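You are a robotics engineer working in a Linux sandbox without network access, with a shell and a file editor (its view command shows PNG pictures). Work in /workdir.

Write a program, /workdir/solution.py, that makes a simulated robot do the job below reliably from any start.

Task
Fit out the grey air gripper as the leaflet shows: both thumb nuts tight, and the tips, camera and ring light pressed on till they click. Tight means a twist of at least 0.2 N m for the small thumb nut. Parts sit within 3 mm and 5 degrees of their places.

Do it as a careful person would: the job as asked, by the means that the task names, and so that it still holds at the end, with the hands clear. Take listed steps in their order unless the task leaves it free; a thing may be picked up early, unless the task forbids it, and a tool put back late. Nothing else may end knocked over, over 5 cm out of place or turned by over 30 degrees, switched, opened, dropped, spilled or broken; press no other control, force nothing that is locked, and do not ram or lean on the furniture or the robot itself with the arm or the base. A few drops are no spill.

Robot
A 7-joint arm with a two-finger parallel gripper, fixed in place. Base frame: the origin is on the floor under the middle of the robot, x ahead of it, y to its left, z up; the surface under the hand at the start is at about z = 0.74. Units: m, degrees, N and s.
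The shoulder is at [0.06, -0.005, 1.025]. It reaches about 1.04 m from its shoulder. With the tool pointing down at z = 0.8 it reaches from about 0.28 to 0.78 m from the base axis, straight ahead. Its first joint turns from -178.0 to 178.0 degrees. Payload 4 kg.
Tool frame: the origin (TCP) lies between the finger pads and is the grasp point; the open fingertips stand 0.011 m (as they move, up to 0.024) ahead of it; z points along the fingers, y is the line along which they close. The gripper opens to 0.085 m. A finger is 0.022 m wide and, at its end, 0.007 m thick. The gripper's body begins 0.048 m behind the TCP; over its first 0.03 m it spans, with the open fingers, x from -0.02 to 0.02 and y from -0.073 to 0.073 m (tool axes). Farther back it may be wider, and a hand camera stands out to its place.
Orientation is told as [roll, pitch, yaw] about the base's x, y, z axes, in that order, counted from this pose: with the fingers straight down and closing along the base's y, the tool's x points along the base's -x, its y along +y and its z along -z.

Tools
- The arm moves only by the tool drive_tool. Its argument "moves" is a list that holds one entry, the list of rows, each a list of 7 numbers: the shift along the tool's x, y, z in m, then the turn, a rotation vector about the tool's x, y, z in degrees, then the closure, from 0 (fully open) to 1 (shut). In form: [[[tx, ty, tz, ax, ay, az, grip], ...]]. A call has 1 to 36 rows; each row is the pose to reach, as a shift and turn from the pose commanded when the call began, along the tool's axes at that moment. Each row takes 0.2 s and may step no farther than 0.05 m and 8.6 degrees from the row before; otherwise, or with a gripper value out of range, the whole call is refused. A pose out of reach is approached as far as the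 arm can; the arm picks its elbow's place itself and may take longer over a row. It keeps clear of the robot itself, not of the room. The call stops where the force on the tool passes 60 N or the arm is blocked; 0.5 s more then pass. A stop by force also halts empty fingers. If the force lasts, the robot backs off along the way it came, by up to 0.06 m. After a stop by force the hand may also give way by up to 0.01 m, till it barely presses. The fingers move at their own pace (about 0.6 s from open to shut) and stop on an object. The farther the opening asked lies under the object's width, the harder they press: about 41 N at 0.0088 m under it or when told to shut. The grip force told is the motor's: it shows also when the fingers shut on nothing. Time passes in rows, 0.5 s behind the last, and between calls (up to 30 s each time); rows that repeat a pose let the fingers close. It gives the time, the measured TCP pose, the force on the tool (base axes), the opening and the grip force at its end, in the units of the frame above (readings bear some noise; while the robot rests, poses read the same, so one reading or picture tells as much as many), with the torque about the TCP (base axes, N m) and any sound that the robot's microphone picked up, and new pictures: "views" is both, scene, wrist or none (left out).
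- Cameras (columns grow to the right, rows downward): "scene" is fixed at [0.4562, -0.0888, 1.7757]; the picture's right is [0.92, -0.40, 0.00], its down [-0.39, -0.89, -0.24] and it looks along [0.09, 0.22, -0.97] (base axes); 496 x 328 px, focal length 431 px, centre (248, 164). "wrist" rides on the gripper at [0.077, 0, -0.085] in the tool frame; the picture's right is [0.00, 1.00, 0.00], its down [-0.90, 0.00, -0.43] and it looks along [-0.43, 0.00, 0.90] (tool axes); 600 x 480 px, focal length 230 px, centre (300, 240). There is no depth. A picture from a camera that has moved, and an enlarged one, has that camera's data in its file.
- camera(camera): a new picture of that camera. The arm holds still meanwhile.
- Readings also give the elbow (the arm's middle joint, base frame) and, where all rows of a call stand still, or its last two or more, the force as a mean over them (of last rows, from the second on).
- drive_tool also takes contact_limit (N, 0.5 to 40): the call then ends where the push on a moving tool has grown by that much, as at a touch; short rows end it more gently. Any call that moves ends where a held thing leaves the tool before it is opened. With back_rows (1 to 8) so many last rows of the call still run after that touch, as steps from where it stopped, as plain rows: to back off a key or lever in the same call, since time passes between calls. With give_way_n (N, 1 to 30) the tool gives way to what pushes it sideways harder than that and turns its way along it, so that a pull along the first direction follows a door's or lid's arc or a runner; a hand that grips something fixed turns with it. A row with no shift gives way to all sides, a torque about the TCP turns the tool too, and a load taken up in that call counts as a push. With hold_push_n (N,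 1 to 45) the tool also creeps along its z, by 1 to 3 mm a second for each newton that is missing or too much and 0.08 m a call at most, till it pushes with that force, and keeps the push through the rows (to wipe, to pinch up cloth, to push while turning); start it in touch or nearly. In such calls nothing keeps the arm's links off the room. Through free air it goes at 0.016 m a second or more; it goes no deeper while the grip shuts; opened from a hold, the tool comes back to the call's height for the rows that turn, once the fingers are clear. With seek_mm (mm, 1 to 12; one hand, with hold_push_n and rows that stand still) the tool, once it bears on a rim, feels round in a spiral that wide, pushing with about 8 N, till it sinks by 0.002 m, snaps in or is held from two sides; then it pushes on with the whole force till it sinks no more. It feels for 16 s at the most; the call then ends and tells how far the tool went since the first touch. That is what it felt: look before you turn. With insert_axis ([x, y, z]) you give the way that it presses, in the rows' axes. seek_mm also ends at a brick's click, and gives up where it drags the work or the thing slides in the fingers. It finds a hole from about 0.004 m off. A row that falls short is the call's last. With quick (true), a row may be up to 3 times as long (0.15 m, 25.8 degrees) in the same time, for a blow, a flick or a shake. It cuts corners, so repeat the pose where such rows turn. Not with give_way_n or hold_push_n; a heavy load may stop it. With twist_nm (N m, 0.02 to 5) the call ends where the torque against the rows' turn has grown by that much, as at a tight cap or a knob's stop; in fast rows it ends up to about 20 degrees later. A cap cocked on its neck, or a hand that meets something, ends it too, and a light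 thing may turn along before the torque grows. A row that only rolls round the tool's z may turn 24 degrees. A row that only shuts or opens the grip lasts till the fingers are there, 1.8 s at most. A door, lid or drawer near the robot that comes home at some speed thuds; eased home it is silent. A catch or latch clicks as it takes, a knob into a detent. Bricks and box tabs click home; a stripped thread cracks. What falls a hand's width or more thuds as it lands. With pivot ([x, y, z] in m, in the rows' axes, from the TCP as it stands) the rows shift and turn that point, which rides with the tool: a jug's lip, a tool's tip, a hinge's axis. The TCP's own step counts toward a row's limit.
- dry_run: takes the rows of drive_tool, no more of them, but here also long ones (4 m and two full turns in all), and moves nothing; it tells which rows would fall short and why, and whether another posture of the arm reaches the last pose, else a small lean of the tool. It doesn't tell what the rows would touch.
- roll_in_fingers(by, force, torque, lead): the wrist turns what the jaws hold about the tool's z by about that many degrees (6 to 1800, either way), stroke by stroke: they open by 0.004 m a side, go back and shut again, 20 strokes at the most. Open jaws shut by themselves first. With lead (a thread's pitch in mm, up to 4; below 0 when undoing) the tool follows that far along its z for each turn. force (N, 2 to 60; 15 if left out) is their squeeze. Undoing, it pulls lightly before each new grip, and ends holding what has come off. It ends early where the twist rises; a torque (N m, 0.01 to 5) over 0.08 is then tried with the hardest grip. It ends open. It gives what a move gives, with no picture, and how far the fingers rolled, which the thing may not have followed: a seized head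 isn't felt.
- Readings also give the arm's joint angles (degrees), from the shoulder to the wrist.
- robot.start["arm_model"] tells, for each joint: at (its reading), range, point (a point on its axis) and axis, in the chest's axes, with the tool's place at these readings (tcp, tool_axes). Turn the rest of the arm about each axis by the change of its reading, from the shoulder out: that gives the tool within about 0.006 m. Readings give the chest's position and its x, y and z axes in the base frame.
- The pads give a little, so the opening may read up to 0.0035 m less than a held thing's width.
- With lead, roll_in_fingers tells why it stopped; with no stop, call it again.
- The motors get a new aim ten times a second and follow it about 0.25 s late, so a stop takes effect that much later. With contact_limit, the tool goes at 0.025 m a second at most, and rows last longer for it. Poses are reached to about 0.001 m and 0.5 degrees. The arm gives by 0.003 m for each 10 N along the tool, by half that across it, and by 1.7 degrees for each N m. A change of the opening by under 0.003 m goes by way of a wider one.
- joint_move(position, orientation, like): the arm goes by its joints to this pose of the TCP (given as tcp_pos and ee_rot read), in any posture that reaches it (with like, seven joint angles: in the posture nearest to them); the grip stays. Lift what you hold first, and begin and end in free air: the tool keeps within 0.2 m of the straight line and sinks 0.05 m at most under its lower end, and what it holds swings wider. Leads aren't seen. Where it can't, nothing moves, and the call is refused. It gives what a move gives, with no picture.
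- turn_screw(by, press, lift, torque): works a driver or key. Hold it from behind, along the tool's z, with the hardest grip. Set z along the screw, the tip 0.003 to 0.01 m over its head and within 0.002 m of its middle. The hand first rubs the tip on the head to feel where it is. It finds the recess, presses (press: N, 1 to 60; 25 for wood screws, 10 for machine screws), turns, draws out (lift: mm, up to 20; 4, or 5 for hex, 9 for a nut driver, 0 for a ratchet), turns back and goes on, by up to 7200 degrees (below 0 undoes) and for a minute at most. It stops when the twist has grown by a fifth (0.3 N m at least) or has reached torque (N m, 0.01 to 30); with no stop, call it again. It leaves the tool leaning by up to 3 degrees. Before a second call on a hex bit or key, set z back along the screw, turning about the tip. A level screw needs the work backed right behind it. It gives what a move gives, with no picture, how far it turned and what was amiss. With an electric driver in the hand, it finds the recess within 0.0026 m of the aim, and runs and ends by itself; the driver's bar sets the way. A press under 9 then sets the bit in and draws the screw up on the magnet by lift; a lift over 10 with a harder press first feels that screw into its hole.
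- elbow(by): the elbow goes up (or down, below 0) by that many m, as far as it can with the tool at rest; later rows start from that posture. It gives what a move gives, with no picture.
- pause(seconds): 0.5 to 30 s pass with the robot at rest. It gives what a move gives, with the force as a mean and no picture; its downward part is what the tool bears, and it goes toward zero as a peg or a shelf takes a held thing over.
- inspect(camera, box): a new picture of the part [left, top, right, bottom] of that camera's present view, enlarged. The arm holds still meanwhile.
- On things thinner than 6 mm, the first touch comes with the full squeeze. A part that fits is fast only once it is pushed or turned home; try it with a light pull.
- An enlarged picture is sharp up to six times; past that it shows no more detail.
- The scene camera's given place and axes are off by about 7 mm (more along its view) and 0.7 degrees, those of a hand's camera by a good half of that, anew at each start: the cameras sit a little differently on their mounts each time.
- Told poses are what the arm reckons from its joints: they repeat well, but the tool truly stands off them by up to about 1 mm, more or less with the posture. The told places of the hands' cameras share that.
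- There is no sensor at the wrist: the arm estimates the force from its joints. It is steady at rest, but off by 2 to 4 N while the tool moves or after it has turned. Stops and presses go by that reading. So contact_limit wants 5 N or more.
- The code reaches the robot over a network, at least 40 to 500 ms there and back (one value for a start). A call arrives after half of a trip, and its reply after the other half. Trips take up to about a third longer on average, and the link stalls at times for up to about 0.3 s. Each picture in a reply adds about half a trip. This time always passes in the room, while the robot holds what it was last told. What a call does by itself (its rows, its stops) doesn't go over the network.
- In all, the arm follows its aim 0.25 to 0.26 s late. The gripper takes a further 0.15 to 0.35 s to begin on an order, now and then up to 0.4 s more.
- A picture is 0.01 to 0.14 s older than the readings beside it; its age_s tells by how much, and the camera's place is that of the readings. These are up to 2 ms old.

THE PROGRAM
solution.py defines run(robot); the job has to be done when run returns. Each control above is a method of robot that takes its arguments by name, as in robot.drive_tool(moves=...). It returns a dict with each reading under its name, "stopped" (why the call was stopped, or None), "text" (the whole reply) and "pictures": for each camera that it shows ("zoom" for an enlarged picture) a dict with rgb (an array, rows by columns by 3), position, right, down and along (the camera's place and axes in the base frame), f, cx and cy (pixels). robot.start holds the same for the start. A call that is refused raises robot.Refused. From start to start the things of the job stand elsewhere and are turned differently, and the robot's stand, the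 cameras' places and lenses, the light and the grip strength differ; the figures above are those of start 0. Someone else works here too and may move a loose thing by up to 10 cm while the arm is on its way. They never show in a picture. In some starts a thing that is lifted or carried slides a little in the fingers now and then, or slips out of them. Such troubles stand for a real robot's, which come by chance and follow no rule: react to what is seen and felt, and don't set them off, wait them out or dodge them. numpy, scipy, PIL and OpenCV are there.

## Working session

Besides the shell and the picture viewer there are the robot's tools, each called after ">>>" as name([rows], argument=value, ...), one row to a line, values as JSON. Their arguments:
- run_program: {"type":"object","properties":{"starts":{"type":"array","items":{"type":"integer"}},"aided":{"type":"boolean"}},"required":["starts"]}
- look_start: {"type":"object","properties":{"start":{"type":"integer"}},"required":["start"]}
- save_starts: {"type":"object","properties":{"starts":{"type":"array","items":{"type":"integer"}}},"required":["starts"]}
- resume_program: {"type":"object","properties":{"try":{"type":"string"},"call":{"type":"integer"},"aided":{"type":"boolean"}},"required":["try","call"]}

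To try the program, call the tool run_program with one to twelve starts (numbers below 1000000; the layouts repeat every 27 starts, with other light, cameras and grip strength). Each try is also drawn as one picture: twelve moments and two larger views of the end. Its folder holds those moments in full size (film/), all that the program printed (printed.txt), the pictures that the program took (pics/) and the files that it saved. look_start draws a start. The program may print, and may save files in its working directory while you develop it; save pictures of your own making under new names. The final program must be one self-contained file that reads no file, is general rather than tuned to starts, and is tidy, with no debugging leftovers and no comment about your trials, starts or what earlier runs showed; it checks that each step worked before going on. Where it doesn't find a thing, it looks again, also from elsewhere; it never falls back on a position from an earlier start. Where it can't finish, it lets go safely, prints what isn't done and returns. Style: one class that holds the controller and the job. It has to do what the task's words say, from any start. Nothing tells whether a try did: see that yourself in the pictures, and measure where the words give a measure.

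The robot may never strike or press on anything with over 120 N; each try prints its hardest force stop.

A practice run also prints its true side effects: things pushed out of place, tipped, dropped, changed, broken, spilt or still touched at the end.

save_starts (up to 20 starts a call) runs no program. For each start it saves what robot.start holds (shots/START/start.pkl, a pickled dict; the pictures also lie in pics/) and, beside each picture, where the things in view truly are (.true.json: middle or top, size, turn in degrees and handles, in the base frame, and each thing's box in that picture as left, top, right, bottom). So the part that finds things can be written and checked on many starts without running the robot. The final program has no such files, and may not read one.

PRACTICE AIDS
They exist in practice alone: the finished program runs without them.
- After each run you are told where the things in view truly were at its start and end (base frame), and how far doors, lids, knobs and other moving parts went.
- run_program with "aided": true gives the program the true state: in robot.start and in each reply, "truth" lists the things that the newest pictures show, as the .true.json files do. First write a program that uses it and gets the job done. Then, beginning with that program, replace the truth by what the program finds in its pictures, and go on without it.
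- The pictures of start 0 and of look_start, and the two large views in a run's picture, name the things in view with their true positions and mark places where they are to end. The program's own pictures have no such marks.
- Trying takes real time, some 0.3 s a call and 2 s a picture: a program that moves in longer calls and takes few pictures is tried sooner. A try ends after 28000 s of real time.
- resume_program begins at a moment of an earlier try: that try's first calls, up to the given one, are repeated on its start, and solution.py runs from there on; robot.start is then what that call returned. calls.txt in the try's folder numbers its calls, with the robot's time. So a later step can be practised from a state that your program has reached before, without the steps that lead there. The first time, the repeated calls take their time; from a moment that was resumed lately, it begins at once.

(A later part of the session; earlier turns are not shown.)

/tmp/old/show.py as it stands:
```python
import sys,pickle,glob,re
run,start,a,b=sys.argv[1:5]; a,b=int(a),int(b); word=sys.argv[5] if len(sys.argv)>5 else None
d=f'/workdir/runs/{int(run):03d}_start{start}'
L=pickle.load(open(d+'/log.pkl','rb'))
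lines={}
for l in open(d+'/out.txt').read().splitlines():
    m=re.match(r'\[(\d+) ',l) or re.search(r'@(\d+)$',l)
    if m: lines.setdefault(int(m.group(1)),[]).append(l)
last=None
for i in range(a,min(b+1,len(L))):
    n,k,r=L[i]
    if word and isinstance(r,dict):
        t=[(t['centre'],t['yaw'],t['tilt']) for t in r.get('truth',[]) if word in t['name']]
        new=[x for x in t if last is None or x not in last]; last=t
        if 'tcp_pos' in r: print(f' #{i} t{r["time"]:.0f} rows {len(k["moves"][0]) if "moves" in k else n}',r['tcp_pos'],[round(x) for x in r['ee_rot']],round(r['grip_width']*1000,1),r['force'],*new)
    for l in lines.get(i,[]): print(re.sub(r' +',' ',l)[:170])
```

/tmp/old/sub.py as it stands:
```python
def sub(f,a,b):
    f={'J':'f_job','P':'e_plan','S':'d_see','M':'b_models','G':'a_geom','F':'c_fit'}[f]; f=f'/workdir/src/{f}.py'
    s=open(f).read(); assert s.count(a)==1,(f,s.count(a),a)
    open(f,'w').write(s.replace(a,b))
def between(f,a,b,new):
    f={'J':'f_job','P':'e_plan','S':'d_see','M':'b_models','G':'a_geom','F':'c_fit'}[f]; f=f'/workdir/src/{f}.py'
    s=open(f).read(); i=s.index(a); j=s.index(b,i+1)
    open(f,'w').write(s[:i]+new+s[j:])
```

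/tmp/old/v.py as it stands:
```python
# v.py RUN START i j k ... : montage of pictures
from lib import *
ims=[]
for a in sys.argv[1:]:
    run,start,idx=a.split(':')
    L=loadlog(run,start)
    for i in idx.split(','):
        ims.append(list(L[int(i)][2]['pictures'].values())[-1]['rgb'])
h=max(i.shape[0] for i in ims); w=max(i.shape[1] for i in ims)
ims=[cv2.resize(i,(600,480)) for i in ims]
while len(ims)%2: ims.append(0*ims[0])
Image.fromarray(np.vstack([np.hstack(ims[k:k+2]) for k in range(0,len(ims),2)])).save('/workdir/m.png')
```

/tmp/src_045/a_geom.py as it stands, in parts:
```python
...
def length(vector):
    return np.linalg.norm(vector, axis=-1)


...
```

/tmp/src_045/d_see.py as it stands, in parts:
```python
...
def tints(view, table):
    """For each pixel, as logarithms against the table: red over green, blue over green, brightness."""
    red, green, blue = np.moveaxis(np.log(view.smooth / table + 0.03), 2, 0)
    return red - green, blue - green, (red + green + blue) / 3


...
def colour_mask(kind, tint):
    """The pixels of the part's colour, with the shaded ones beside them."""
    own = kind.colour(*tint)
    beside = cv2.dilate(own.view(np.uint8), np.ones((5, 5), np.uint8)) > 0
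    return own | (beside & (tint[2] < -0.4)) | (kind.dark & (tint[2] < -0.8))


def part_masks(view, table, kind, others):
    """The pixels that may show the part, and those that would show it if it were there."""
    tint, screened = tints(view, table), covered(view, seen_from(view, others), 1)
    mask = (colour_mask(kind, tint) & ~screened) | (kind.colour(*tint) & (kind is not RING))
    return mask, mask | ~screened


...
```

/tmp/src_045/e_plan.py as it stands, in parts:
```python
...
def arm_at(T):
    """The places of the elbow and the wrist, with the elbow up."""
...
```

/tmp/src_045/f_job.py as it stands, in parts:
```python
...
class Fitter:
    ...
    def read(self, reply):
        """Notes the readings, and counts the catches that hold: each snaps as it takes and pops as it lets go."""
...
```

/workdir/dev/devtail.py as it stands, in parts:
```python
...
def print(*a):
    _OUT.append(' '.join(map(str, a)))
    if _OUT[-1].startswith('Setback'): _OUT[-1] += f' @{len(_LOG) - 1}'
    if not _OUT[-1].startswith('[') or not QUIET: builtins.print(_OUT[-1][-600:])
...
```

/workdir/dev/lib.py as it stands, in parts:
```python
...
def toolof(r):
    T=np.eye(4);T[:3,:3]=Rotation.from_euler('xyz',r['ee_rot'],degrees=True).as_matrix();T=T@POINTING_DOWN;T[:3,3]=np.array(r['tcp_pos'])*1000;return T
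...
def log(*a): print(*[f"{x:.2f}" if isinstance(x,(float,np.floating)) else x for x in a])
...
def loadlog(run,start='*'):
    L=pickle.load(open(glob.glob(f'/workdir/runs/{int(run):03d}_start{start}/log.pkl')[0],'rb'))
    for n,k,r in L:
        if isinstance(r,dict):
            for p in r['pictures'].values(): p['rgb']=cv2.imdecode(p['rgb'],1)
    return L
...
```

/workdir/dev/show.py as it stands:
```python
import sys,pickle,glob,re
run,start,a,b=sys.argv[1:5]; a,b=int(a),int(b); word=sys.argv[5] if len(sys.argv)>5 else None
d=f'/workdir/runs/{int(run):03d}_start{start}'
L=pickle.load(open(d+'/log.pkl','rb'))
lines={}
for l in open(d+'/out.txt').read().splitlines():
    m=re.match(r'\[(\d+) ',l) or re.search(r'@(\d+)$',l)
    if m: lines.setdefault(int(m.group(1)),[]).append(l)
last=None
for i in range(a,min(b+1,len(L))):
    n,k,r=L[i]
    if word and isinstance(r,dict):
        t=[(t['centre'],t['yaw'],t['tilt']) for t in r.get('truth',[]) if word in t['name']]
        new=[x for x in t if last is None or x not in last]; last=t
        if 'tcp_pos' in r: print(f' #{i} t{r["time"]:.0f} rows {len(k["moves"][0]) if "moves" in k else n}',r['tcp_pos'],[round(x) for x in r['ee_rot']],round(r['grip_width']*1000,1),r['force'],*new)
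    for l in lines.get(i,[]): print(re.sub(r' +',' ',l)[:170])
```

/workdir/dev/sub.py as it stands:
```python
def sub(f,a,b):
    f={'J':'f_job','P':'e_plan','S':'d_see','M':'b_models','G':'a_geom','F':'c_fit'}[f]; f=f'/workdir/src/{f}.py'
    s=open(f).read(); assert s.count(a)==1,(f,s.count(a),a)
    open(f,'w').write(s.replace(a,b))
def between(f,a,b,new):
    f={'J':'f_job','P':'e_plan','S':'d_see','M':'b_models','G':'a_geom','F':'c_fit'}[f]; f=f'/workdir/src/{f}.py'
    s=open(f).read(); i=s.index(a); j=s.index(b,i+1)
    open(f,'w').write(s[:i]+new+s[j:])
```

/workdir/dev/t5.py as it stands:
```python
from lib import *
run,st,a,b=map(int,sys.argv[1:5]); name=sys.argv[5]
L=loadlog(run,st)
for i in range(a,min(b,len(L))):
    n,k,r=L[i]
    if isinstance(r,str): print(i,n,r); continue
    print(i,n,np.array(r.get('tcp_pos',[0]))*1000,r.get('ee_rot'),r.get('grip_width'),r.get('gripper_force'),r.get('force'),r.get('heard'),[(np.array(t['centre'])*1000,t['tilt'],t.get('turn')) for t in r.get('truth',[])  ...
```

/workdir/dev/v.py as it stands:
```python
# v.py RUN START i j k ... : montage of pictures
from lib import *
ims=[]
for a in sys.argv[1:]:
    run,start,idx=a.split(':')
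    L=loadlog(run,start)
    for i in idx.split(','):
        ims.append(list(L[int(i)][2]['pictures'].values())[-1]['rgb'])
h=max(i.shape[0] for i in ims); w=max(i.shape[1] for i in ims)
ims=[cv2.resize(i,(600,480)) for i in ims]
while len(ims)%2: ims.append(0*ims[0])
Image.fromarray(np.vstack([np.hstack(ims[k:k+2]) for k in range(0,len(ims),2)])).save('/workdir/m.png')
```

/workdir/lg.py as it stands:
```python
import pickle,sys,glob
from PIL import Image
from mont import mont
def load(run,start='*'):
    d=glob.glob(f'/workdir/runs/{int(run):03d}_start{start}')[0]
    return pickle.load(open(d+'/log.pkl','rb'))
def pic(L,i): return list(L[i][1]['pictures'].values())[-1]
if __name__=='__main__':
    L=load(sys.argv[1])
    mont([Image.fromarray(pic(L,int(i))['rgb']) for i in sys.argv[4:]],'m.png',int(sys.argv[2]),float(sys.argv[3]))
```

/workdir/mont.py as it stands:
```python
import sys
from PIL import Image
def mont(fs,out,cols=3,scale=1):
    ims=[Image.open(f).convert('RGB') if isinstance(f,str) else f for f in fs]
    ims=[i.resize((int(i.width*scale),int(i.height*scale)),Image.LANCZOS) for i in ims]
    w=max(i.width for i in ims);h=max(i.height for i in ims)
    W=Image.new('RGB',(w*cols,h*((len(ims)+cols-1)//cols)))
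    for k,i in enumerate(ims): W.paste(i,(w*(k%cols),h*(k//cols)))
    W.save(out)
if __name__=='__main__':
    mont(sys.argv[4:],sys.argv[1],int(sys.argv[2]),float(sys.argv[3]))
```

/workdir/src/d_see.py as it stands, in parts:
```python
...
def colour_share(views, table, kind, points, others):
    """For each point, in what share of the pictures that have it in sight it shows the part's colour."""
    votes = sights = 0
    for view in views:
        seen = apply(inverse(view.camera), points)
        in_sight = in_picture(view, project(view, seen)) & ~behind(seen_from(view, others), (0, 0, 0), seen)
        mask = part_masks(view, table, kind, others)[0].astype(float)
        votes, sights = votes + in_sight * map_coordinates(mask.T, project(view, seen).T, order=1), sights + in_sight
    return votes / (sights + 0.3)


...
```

```bash
cd /workdir/dev && export OMP_NUM_THREADS=1 OPENBLAS_NUM_THREADS=1 && (python state.py /tmp/src_045 45 234 323 345 400 479 542 >/dev/null 2>&1 &) ; python show.py 45 234 287 425 | cut -c1-200; python t5.py 45 234 315 402 tip | grep inspect | cut -c1-160
```

```text
Setback: TEST DROP rubber tip @287
[293 718s] pick rubber tip [ 612.5 -383.22 740. ] cost 1.37 w 15 lean 0.00 roll 20.25 room 6.00 [0. 0. 3.] [0. 0. 3.] direct
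[298 728s] part [ 613.09 -383.11 740. ] [0. 0. 0.45] 0.75 (0.95, 0.96)
[298 728s] rival [ 613.09 -383.11 740. ] [0. 0. 0.41] 0.75
[301 736s] grip 14.90 [ 0.11 -0.39 0.03] [1.3, 0.2, 1.3]
[304 742s] held [ 0.08 -0.36 0. ] [ 0. 0.61 -0. ] 0.82
[304 742s] seat [0.13 0.35 0.06] 0.15 0.89
[306 747s] lower [0.07 0.05 4.37] [0.4, -0.9, -1.3] True 0
[307 748s] bear [0. 0.1 0. ] [-3.9 -2.2 3.4] 14.90 0
[308 750s] bear [-0.2 -0.1 -3.5] [-3.8 -3.3 6.2] 14.90 1
[312 754s] seated [-0.29 0.23 0. ] 0.00 0.89
[312 754s] pick rubber tip [543.82 184.47 740. ] cost 1.36 w 15 lean 0.00 roll -37.13 room 6.00 [0. 0. 3.] [0. 0. 3.] direct
[316 760s] part [542.58 183.65 740. ] [0. 0. 0.41] 0.74 (0.91, 0.84)
[316 760s] rival [542.58 183.65 740. ] [0. 0. 0.41] 0.74
[320 771s] grip 14.90 [ 0.42 0.95 -0.07] [-0.1, 0.8, -0.8]
[323 777s] held [-1.09 -0.32 -0.12] [ 0. -0.31 0. ] 0.44
[323 777s] held slid [-0.29 -0.33 -1.47] 0.44
[323 777s] held again [ -4.64 -0.19 -13.39] [ -0.34 -56.34 -0.19] 0.80
Setback: the rubber tip has swivelled in the fingers @323
[334 798s] pick rubber tip [565.88 99.63 740. ] cost 1.38 w 15 lean 0.00 roll -10.56 room 6.00 [0. 0. 3.] [0. 0. 3.] direct
[339 805s] part [564.59 99.54 740. ] [0. 0. 0.86] 0.73 (0.9, 0.84)
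[339 805s] rival [564.64 99.54 740. ] [0. 0. 1.41] 0.73
[342 814s] grip 14.90 [ 0.26 -0.14 0.63] [-1.4, 0.0, 0.3]
[345 819s] held [-0.77 -0.27 -0.07] [-0. -0.3 0. ] 0.45
[345 819s] held again [ -5.14 -0.2 -12.63] [ -0.23 -56.96 -0.11] 0.76
Setback: the rubber tip has swivelled in the fingers @345
[356 840s] pick rubber tip [565.89 100.52 740. ] cost 1.38 w 15 lean 0.00 roll 3.96 room 6.00 [0. 0. 3.] [0. 0. 3.] direct
[361 847s] part [564.71 100.46 740. ] [0. 0. 1.17] 0.73 (0.89, 0.83)
[361 847s] rival [564.71 100.46 740. ] [0. 0. 1.17] 0.73
[364 856s] grip 14.90 [ 0.39 -0.06 0.13] [-0.7, -0.4, -0.1]
[367 861s] held [-1.26 -0.34 -0.17] [-0. 0.41 -0. ] 0.43
[367 861s] held slid [-0.15 -0.41 -1.92] 0.44
[367 861s] held again [ -4.98 -0.38 -13.76] [ -0.24 -56.73 -0.09] 0.80
Setback: the rubber tip has swivelled in the fingers @367
[380 886s] pick rubber tip [569.72 106.45 740. ] cost 1.37 w 15 lean 0.00 roll 92.99 room 6.00 [0. 0. 3.] [0. 0. 3.] direct
[382 893s] ! ['out of reach, approached as far as the arm can: row 1']
[382 893s] elbow [-17.6, 21.5, -6.4, 84.7, 2.6, 73.9, 118.5]
[386 898s] part [568.56 99.59 740. ] [0. 0. 0.73] 0.74 (0.85, 0.83)
[386 898s] rival [568.52 99.62 740. ] [0. 0. 1.86] 0.75
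[386 898s] pick rubber tip [568.52 99.62 740. ] cost 1.37 w 15 lean 0.00 roll 95.77 room 6.00 [0. 0. 3.] [0. 0. 3.] direct
[389 901s] part [568.55 99.62 740. ] [ 0. 0. -0.02] 0.73 (0.85, 0.84)
[389 901s] rival [568.55 99.61 740. ] [0. 0. 2.78] 0.73
[392 910s] grip 14.90 [ 1.05 -0.61 0.33] [1.7, 1.2, -1.5]
[395 915s] held [ 0.7 0.47 -0.19] [-0. 2.04 0. ] 0.54
[395 915s] held again [ 6.65 -1.03 -9.33] [ 0.16 41.74 -0.04] 0.78
[395 915s] seat [-0.24 0.27 -0. ] 0.06 0.95
[397 920s] lower [-0.22 -0.1 10.46] [0.3, -0.3, 0.6] True 1
[400 923s] held [-0.48 1.06 -0.05] [-0. -0.11 -0. ] 0.49
[400 923s] held slid [-0.13 1.07 -0.68] 0.49
[400 923s] held again [ 8.86 -1.5 -10.51] [ 1.06 44.42 -0.52] 0.80
Setback: the rubber tip has swivelled in the fingers @400
[411 946s] pick rubber tip [594.75 119.71 747.5 ] cost 0.25 w 15 lean 0.00 roll 88.04 room 6.00 [0. 0. 3.] [0. 0. 3.] REGRASP
[416 954s] part [594.3 119.32 747.5 ] [ 62.42 73.41 -62.42] 0.96 (0.77, 0.81)
[416 954s] rival [594.3 119.32 747.5 ] [ 62.42 73.41 -62.42] 0.96
[419 962s] grip 14.90 [-0.16 0.3 0.03] [-0.7, -2.9, -0.6]
[424 974s] held [ 0.15 -0.26 0.63] [-0. -0.08 -0. ] 1.00
316 inspect [0] None None None None None [(array([545., 183., 753.]), 180, None), (array([ 600., -122.,  904.]), 1, None)]
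323 inspect [0] None None None None None [(array([603., -79., 932.]), 178, None), (array([ 600., -122.,  904.]), 1, None)]
339 inspect [0] None None None None None [(array([568., 100., 753.]), 180, None), (array([ 600., -122.,  904.]), 1, None)]
345 inspect [0] None None None None None [(array([604., -78., 932.]), 180, None), (array([ 600., -122.,  904.]), 1, None)]
361 inspect [0] None None None None None [(array([568., 101., 753.]), 180, None), (array([ 600., -122.,  904.]), 1, None)]
367 inspect [0] None None None None None [(array([602., -77., 934.]), 180, None), (array([ 600., -122.,  904.]), 1, None)]
386 inspect [0] None None None None None [(array([568., 103., 753.]), 180, None), (array([ 600., -122.,  904.]), 1, None)]
389 inspect [0] None None None None None [(array([568., 103., 753.]), 180, None), (array([ 600., -122.,  904.]), 1, None)]
395 inspect [0] None None None None None [(array([600., -75., 932.]), 179, None), (array([ 600., -122.,  904.]), 1, None)]
400 inspect [0] None None None None None [(array([600., -75., 933.]), 178, None), (array([ 600., -122.,  904.]), 1, None)]
```

```bash
cd /workdir/dev && export OMP_NUM_THREADS=1 OPENBLAS_NUM_THREADS=1 && python show.py 45 234 478 570 | cut -c1-220; python - <<'E'
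from lib import *
L=loadlog(45,234)
for i in range(533,552):
    n,k,r=L[i]; print(i,n,r.get('tcp_pos'),r.get('ee_rot'),r.get('joint angles'),len(k['moves'][0]) if 'moves' in k else '', np.round(k['moves'][0][-1],3) if 'moves' in k else '')
E
```

```text
Setback: TEST DROP camera @478
[504 1118s] stray [ 0.59 -63. 84.62] [ -0.03 -63.18 79.27] 9.79 0.24
[534 1175s] stray [ -0.59 -74.49 56.76] [ 0.63 -67.35 67.83] 125.05 0.63
[534 1175s] pick camera [554.98 -99.37 823.51] cost 18.58 w None lean 70.00 roll -171.90 room 6.00 [ -4.36 -13.41 8.13] [ 4.47 36.4 0. ] SHOVE
[536 1212s] stray again 0.66
[539 1224s] shoved [-0.22 0.91 -0.33] [-0.6, -0.4, 1.0] None
Setback: the hand can't get at the camera @541
[545 1267s] ! ['out of reach, approached as far as the arm can: row 12 (row 12: joint 6, 7 at its end (1 is at the shoulder); short by 0.001 m and 7.0 degre']
Setback: the arm fell short of a pose @545
[549 1271s] ! ['out of reach, approached as far as the arm can: row 1']
[549 1271s] elbow [17.4, 60.2, 106.4, 81.2, -68.5, 117.5, -175.5]
[550 1272s] ! ['out of reach, approached as far as the arm can: row 2 (row 2: joint 6, 7 at its end (1 is at the shoulder); short by 0.002 m and 7.0 degrees']
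Setback: the arm fell short of a pose @550
[554 1277s] ! ['out of reach, approached as far as the arm can: row 1']
[554 1277s] elbow [18.1, 60.3, 107.0, 82.0, -68.2, 116.9, -175.5]
[555 1278s] ! ['out of reach, approached as far as the arm can: row 2 (row 2: joint 6, 7 at its end (1 is at the shoulder); short by 0.002 m and 7.0 degrees']
Setback: the arm fell short of a pose @555
[559 1282s] ! ['out of reach, approached as far as the arm can: row 1']
[559 1282s] elbow [18.0, 60.3, 107.0, 81.9, -68.2, 117.0, -175.6]
[560 1283s] ! ['out of reach, approached as far as the arm can: row 2 (row 2: joint 6, 7 at its end (1 is at the shoulder); short by 0.002 m and 6.0 degrees']
Setback: the arm fell short of a pose @560
[564 1287s] ! ['out of reach, approached as far as the arm can: row 1']
[564 1287s] elbow [18.3, 61.3, 108.7, 82.4, -68.6, 117.6, -175.3]
[565 1288s] ! ['out of reach, approached as far as the arm can: row 2 (row 2: joint 6, 7 at its end (1 is at the shoulder); short by 0.002 m and 6.0 degrees']
Setback: the arm fell short of a pose @565
533 camera None None None  
534 inspect None None None  
535 drive_tool [0.5229, -0.1276, 0.9036] [70.2, -0.5, -18.2] [-35.7, 58.2, 20.9, 85.0, -65.8, 103.0, -115.8] 23 [  0.06   0.13  -0.01 -29.13 -83.64 119.08   0.  ]
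536 inspect None None None  
537 drive_tool [0.5232, -0.1273, 0.8057] [70.1, 0.1, -18.1] [-36.6, 69.2, 19.2, 82.0, -67.2, 98.5, -109.9] 15 [ 0.   -0.09  0.03  0.2   0.36  0.4   0.  ]
538 drive_tool [0.5282, -0.1145, 0.7983] [70.1, 0.2, -18.1] [-35.4, 69.6, 18.6, 83.1, -68.1, 97.1, -109.3] 7 [-0.   -0.    0.02  0.1   0.06 -0.13  0.  ]
539 drive_tool [0.5323, -0.0765, 0.7978] [69.8, -0.2, -18.1] [-32.4, 67.9, 17.4, 88.7, -70.0, 93.3, -107.0] 20 [ 0.01  0.01  0.03  0.1   0.03 -0.22  0.  ]
540 drive_tool [0.5239, -0.1281, 0.8068] [69.7, -0.2, -17.6] [-36.7, 68.9, 18.8, 81.6, -66.6, 98.2, -110.1] 16 [-0.01 -0.01 -0.05 -0.2   0.16  0.15  0.  ]
541 drive_tool [0.5243, -0.1277, 0.9896] [70.1, 0.2, -18.1] [-39.8, 48.8, 13.4, 83.4, -61.6, 103.4, -127.3] 20 [-0.    0.17 -0.06 -0.3  -0.31  0.33  0.  ]
542 drive_tool [0.5243, -0.1277, 0.9894] [70.1, 0.2, -18.1] [-39.8, 48.9, 13.4, 83.4, -61.6, 103.4, -127.3] 1 [0. 0. 0. 0. 0. 0. 0.]
543 drive_tool [0.5243, -0.1277, 0.9894] [70.1, 0.2, -18.1] [-39.8, 48.9, 13.4, 83.4, -61.6, 103.4, -127.3] 1 [0. 0. 0. 0. 0. 0. 0.]
544 drive_tool [0.5242, -0.1277, 0.9906] [70.1, 0.2, -18.1] [-39.7, 48.7, 13.4, 83.3, -61.6, 103.4, -127.4] 1 [ 0.  0. -0.  0.  0.  0.  0.]
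545 drive_tool [0.5251, -0.1314, 1.0197] [7.4, 8.1, -65.1] [17.5, 60.2, 106.5, 81.2, -68.5, 117.5, -175.6] 14 [ -0.     0.03  -0.01  63.77 -35.03  49.6    0.  ]
546 drive_tool [0.5249, -0.1318, 1.0195] [7.5, 8.2, -65.1] [17.4, 60.2, 106.4, 81.2, -68.5, 117.5, -175.5] 1 [0. 0. 0. 0. 0. 0. 0.]
547 drive_tool [0.5249, -0.1318, 1.0195] [7.5, 8.2, -65.1] [17.4, 60.2, 106.4, 81.2, -68.5, 117.5, -175.6] 1 [0. 0. 0. 0. 0. 0. 0.]
548 drive_tool [0.525, -0.1318, 1.0195] [7.5, 8.2, -65.1] [17.4, 60.2, 106.4, 81.2, -68.5, 117.5, -175.5] 1 [0. 0. 0. 0. 0. 0. 0.]
549 elbow [0.5249, -0.1318, 1.0195] [7.5, 8.2, -65.1] [17.4, 60.2, 106.4, 81.2, -68.5, 117.5, -175.5]  
550 drive_tool [0.523, -0.1314, 1.0189] [7.1, 7.4, -65.6] [18.2, 60.4, 107.1, 82.0, -68.2, 116.9, -175.5] 4 [-0.   -0.   -0.    6.7  -8.86 10.15  0.  ]
551 drive_tool [0.523, -0.1318, 1.0186] [7.2, 7.5, -65.6] [18.1, 60.3, 107.0, 82.0, -68.2, 116.9, -175.5] 1 [0. 0. 0. 0. 0. 0. 0.]
```

```bash
cd /workdir/dev && export OMP_NUM_THREADS=1 OPENBLAS_NUM_THREADS=1 && python - <<'E'
from lib import *
for f in sorted(glob.glob('/workdir/runs/04[0-5]_*/log.pkl')):
    if ' elbow [' not in open(f[:-7]+'out.txt').read(): continue
    L=pickle.load(open(f,'rb'))
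    print(f[14:-8],[round(length(1000*np.array(r['elbow'])-arm_at(toolof(r))[0])) for n,k,r in L if n=='elbow' and isinstance(r,dict)])
E
python - <<'E'
from lib import *
L=loadlog(45,234)
print([(i,n) for i,(n,k,r) in enumerate(L) if 478<i<537 and n in('inspect',)])
print([t for t in L[504][2]['truth'] if 'camera' in t['name']])
E
python v.py 45:234:316,323,492,495,498,501,504,534
```

```text
040_start47 [34]
040_start49 [26]
040_start75 [23, 46]
040_start76 [68]
040_start78 [29]
041_start200 [24, 63, 36]
041_start201 [73]
041_start203 [58]
041_start204 [50, 174, 164, 61, 87, 19, 176, 177, 173, 172]
041_start205 [44, 64, 37, 45]
041_start206 [38, 12, 2]
041_start207 [20, 31]
041_start208 [49, 27, 36]
041_start209 [49, 61]
041_start210 [75, 20]
041_start213 [20, 1]
042_start204 [34, 49]
042_start213 [52]
042_start214 [56, 36, 38, 63]
042_start215 [23, 33]
042_start216 [26]
042_start217 [48, 61, 57]
042_start218 [25]
042_start219 [72, 32, 59, 18, 42]
042_start220 [2, 15, 58, 59]
042_start221 [28]
042_start222 [27, 37]
042_start223 [59, 66, 70]
043_start219 [29, 51]
043_start220 [25, 41]
043_start224 [34]
043_start225 [46]
043_start227 [46, 67]
043_start228 [36]
043_start229 [47]
043_start230 [11, 51]
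043_start231 [18]
043_start232 [42, 50]
043_start233 [57, 48]
045_start234 [18, 54, 308, 311, 311, 318]
045_start236 [38, 69, 56, 69, 41, 56, 44, 54, 57, 51]
045_start237 [49, 14, 32, 34]
045_start238 [33]
045_start239 [59, 57, 45, 40, 56]
045_start241 [47]
045_start242 [62, 59, 43, 58, 55]
045_start243 [52, 44]
045_start244 [34, 57]
045_start245 [29, 28, 33, 61]
[(492, 'inspect'), (495, 'inspect'), (498, 'inspect'), (501, 'inspect'), (504, 'inspect'), (522, 'inspect'), (525, 'inspect'), (528, 'inspect'), (531, 'inspect'), (534, 'inspect'), (536, 'inspect')]
[{'name': 'small camera', 'centre': [0.553, -0.099, 0.823], 'size': [0.029, 0.029, 0.055], 'yaw': -87.0, 'tilt': 55, 'foot_top_z': [0.795, 0.85]}]
```

View /workdir/m.png

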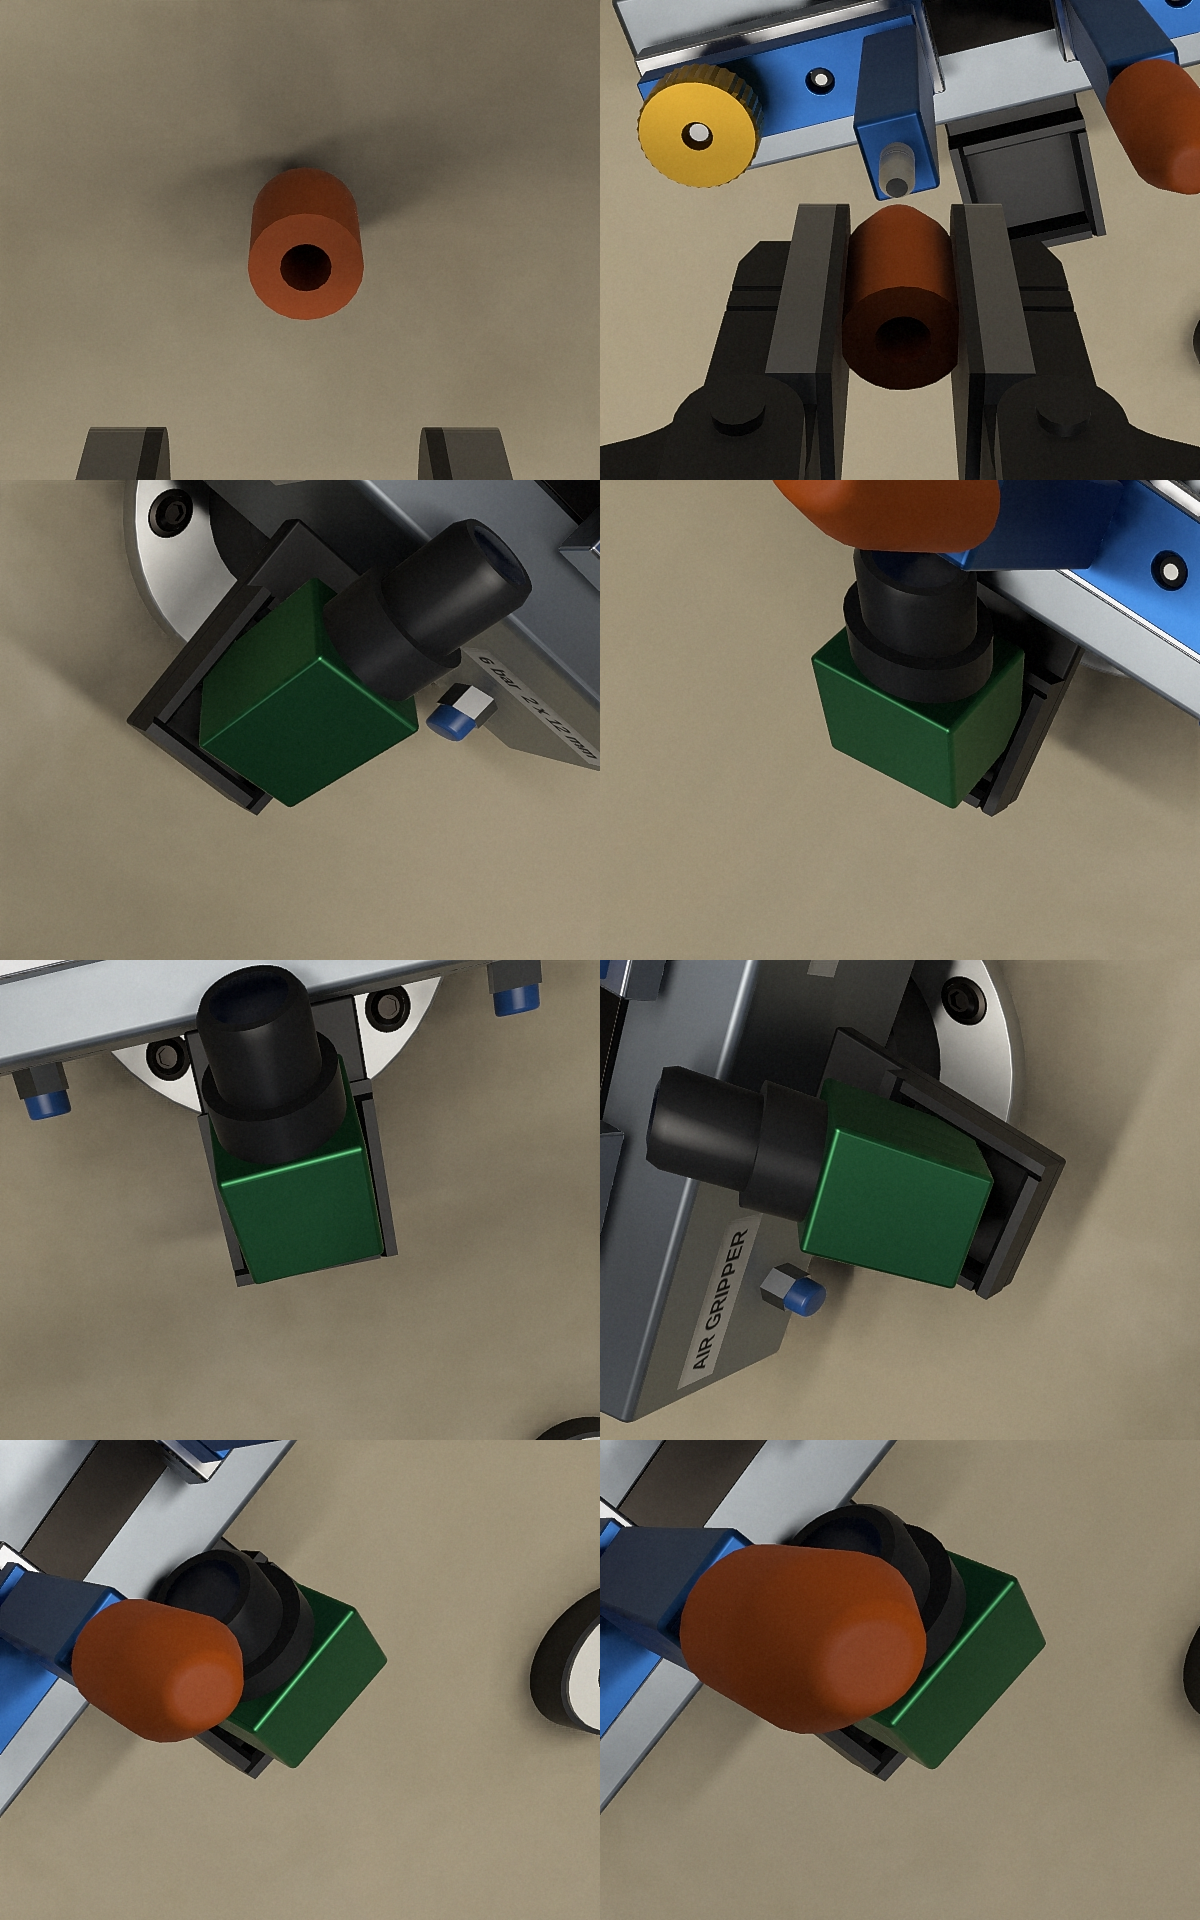

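```bash
cd /workdir/dev && cat strays.py t_stray.py t3.py; ls /tmp/state_*; ls /tmp/*.pkl | grep -v state
```

```text
# collects the examine episodes of aided runs
from lib import *
import re
K={k.name:k for k in KINDS}; E=[]
for f in sorted(glob.glob('/workdir/runs/0[234]*_start*/out.txt')):
    t=open(f).read()
    if 'TEST DROP' not in t or ' stray [' not in t: continue
    run,s=map(int,re.search(r'(\d+)_start(\d+)',f).groups())
    m=re.search(r'calib \[\s*(\S+)\s+(\S+)\s*\] (\S+) \[([^\]]+)\] \[([^\]]+)\]',t)
    if not m: continue
    lf=re.findall(r'leaflet \[\s*(\S+)\s+(\S+)\s*\] (\S+)',t)[-1]
    B=level(float(m[1]),float(m[2]),740,float(m[3])); Lf=level(float(lf[0]),float(lf[1]),740,float(lf[2]))
    mount=NOMINAL_MOUNT@pose(turn=np.array(m[5].split(),float)); mount[:3,3]=HAND_EYE+np.array(m[4].split(),float)
    L=loadlog(run,s); kind=None
    for l in t.splitlines():
        if q:=re.search(r'TEST DROP (.*) @|the (.*) slipped',l): kind=q[1] or q[2]
        if q:=re.match(r'\[(\d+) \d+s\] +stray \[([^\]]+)\] \[([^\]]+)\] (\S+) (\S+)',l):
            i=int(q[1]); idx=[j for j in range(i+1) if L[j][0]=='inspect'][-5:]
            truth=[x for j in range(idx[0]-1,i+1) for x in L[j][2].get('truth',[])]
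            cs={(x['name'],tuple(np.round(x['centre'],3)),x['tilt']) for x in truth if 'tilt' in x}
            seats=leaflet_seats(); fitted=[]; mine=[]
            for x in seats: x.pose=raised((x.host.pose if x.host else B)@x.local,-6.3*(x.kind is NUT))
            point=apply(B,np.array(q[2].split(),float))
            for n,c,tilt in cs:
                c=1000*np.array(c); x=[x for x in seats if x.kind.name in n and length(middle_of(x)-c)<3.5]
                if x: fitted.append((x[0].kind.name,x[0].pose))
                elif kind in n and length(c-point)<70: mine.append((c,tilt))
            pic=lambda j,name:(L[j][2]['pictures'][name],toolof(next(L[a][2] for a in range(j,0,-1) if 'tcp_pos' in L[a][2])))
            E.append(dict(id=(run,s,i),kind=kind,B=B,Lf=Lf,mount=mount,point=point,fitted=fitted,mine=mine[:1],wide=[pic(j-1,'wrist') for j in idx],close=[pic(j,'zoom') for j in idx],old=float(q[5])))
            print(E[-1]['id'],kind,q[2],[(apply(inverse(B),c).round(),t) for c,t in mine[:1]],q[5],flush=True)
pickle.dump(E,open('/tmp/strays.pkl','wb'))
from lib import *
K={k.name:k for k in KINDS}; E=pickle.load(open('/tmp/strays.pkl','rb'))
def prep(e):
    mk=lambda p,T: make_view(p,T@e['mount'],[(hand_shape(85,False),inverse(e['mount']))])
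    wide,close=([mk(*x) for x in e[k]] for k in('wide','close'))
    others=[(BODY_BULK,e['B']),(LEAFLET_BULK,e['Lf'])]+[(K[n].bulk,T) for n,T in e['fitted']]
    return K[e['kind']],wide,close,others,np.median([table_colour(v) for v in wide],axis=0)
from t_stray import *
for e in E[int(sys.argv[1])::2]:
    kind,wide,close,others,table=prep(e); t=time.time()
    G=stray_poses(wide,table,kind,e['point'],others); t1=time.time()-t
    fits=[refine(close,kind.shape,T,(3,3,3,12,12,12),(5,4,3,2,1.5,1,0.7),others) for T in G]
    T,share=max(fits,key=lambda f:f[1])
    print(e['id'],e['kind'],'%.0fs %.0fs'%(t1,time.time()-t),'old',e['old'],'new %.2f'%share,np.array([f[1] for f in fits]),[((apply(T,kind.bulk.middle)-c).round(),round(angle_between(T[:3,2],UP)-tl)) for c,tl in e['mine']],flush=True)
/tmp/state_43_220_205.pkl
/tmp/s9.pkl
/tmp/strays.pkl
/tmp/sv_11_1.pkl
/tmp/sv_11_11.pkl
/tmp/sv_11_12.pkl
/tmp/sv_11_13.pkl
/tmp/sv_11_14.pkl
/tmp/sv_11_15.pkl
/tmp/sv_11_17.pkl
/tmp/sv_11_4.pkl
/tmp/sv_11_5.pkl
/tmp/sv_11_6.pkl
/tmp/sv_11_8.pkl
/tmp/sv_11_9.pkl
```

```bash
cd /workdir/dev && export OMP_NUM_THREADS=1 OPENBLAS_NUM_THREADS=1 && python strays.py | tail -32 && python - <<'E'
from sub import *
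sub('S','''        mask = part_masks(view, table, kind, others)[0].astype(float)
''','''        mask = colour_mask(kind, tints(view, table)).astype(float)
''')
E
```

```text
(41, 205, 159) thumb nut -56.9    7.85 110.16 [(array([-57.,   4., 116.]), 67)] 0.84
(41, 206, 275) rubber tip -59.75   8.51 127.16 [(array([-60.,   8., 131.]), 0)] 0.68
(41, 207, 330) rubber tip  46.66  -1.78 118.31 [(array([ 45.,  -2., 117.]), 45)] 0.75
(41, 210, 56) finger  12.82 -26.1   95.41 [(array([ 21., -11.,  76.]), 74)] 0.82
(41, 210, 92) finger  10.07 -23.56  98.75 [(array([ 19., -10.,  75.]), 80)] 0.27
(41, 210, 125) finger -345.22   36.8    54.75 [] 0.11
(41, 210, 185) finger   8.49 -21.37  98.3  [(array([ 19., -10.,  75.]), 80)] 0.31
(41, 210, 223) finger -345.65   35.85   54.72 [] 0.20
(41, 210, 243) finger   7.75 -34.56  73.97 [(array([ 19., -10.,  75.]), 80)] 0.81
(41, 213, 133) finger  170.82 -256.02   20.61 [(array([ 171., -268.,    6.]), 134)] 0.24
(41, 213, 152) finger -233.05  -13.61   59.78 [] 0.11
(41, 213, 171) finger  150.11 -222.05   56.4  [] 0.44
(41, 213, 191) finger  155.75 -236.82   26.38 [(array([ 171., -268.,    6.]), 134)] 0.24
(41, 213, 258) finger  169.86 -259.02   20.41 [(array([ 171., -268.,    6.]), 134)] 0.76
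(42, 214, 54) finger  12.52  -5.02 112.43 [(array([  4.,  -7., 127.]), 90)] 0.60
(42, 214, 225) thumb nut -67.14  -0.22 121.35 [(array([-66.,  -1., 116.]), 0)] 0.78
(42, 220, 180) thumb nut -168.55  138.78    4.13 [(array([-167.,  139.,    7.]), 180)] 0.55
(42, 220, 216) thumb nut -169.04  140.41    5.26 [] 0.54
(42, 221, 75) finger -42.61   4.14 118.42 [(array([-37.,   4., 139.]), 29)] 0.64
(42, 221, 283) rubber tip  68.57 -23.99  96.06 [(array([ 68., -22.,  98.]), 0)] 0.71
(42, 223, 507) ring light   0.01 -62.14 105.2  [] 0.24
(45, 234, 504) camera   0.59 -63.    84.62 [(array([ -1., -47.,  83.]), 55)] 0.24
(45, 234, 534) camera  -0.59 -74.49  56.76 [(array([ -1., -47.,  83.]), 55)] 0.63
(45, 237, 92) finger -349.37   37.49   -3.01 [(array([-359.,   40.,    9.]), 92)] 0.70
(45, 237, 129) finger -348.37   37.66   -2.18 [(array([-359.,   40.,    9.]), 92)] 0.75
(45, 237, 418) rubber tip  24.02  -1.96 161.34 [(array([ 23.,   0., 171.]), 8)] 0.83
(45, 238, 91) thumb nut -90.93  31.62  15.37 [(array([-90.,  34.,   7.]), 0)] 0.49
(45, 240, 316) thumb nut  19.21 -82.78  10.34 [] 0.71
(45, 240, 469) ring light   0.02 -61.29 105.12 [] 0.19
(45, 241, 60) finger -396.94   24.84    7.93 [(array([-396.,   28.,   33.]), 0)] 0.80
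(45, 241, 187) thumb nut -66.84  -0.02 121.11 [(array([-66.,   0., 116.]), 0)] 0.92
(45, 245, 181) thumb nut  -72.16 -148.61   10.46 [(array([ -72., -150.,    7.]), 0)] 0.50
```

```bash
cd /workdir; ls; wc -l src/*; diff -r src /tmp/src_045; ls /tmp/state_* 2>/dev/null; ps aux | grep python | head
```

```text
allpics.py
build.py
dev
lg.py
m.png
m2.png
mont.py
pics
runs
shots
solution.py
src
start0
  160 src/a_geom.py
  168 src/b_models.py
   88 src/c_fit.py
  324 src/d_see.py
  400 src/e_plan.py
  784 src/f_job.py
 1924 total
diff -r src/d_see.py /tmp/src_045/d_see.py
264c264
<         mask = colour_mask(kind, tints(view, table)).astype(float)
---
>         mask = part_masks(view, table, kind, others)[0].astype(float)
/tmp/state_43_220_205.pkl
/tmp/state_45_234_323.pkl
/tmp/state_45_234_345.pkl
/tmp/state_45_234_400.pkl
/tmp/state_45_234_479.pkl
/tmp/state_45_234_542.pkl
agent    11338  0.0  0.0   4320  2636 ?        S    16:17   0:00 grep python
```

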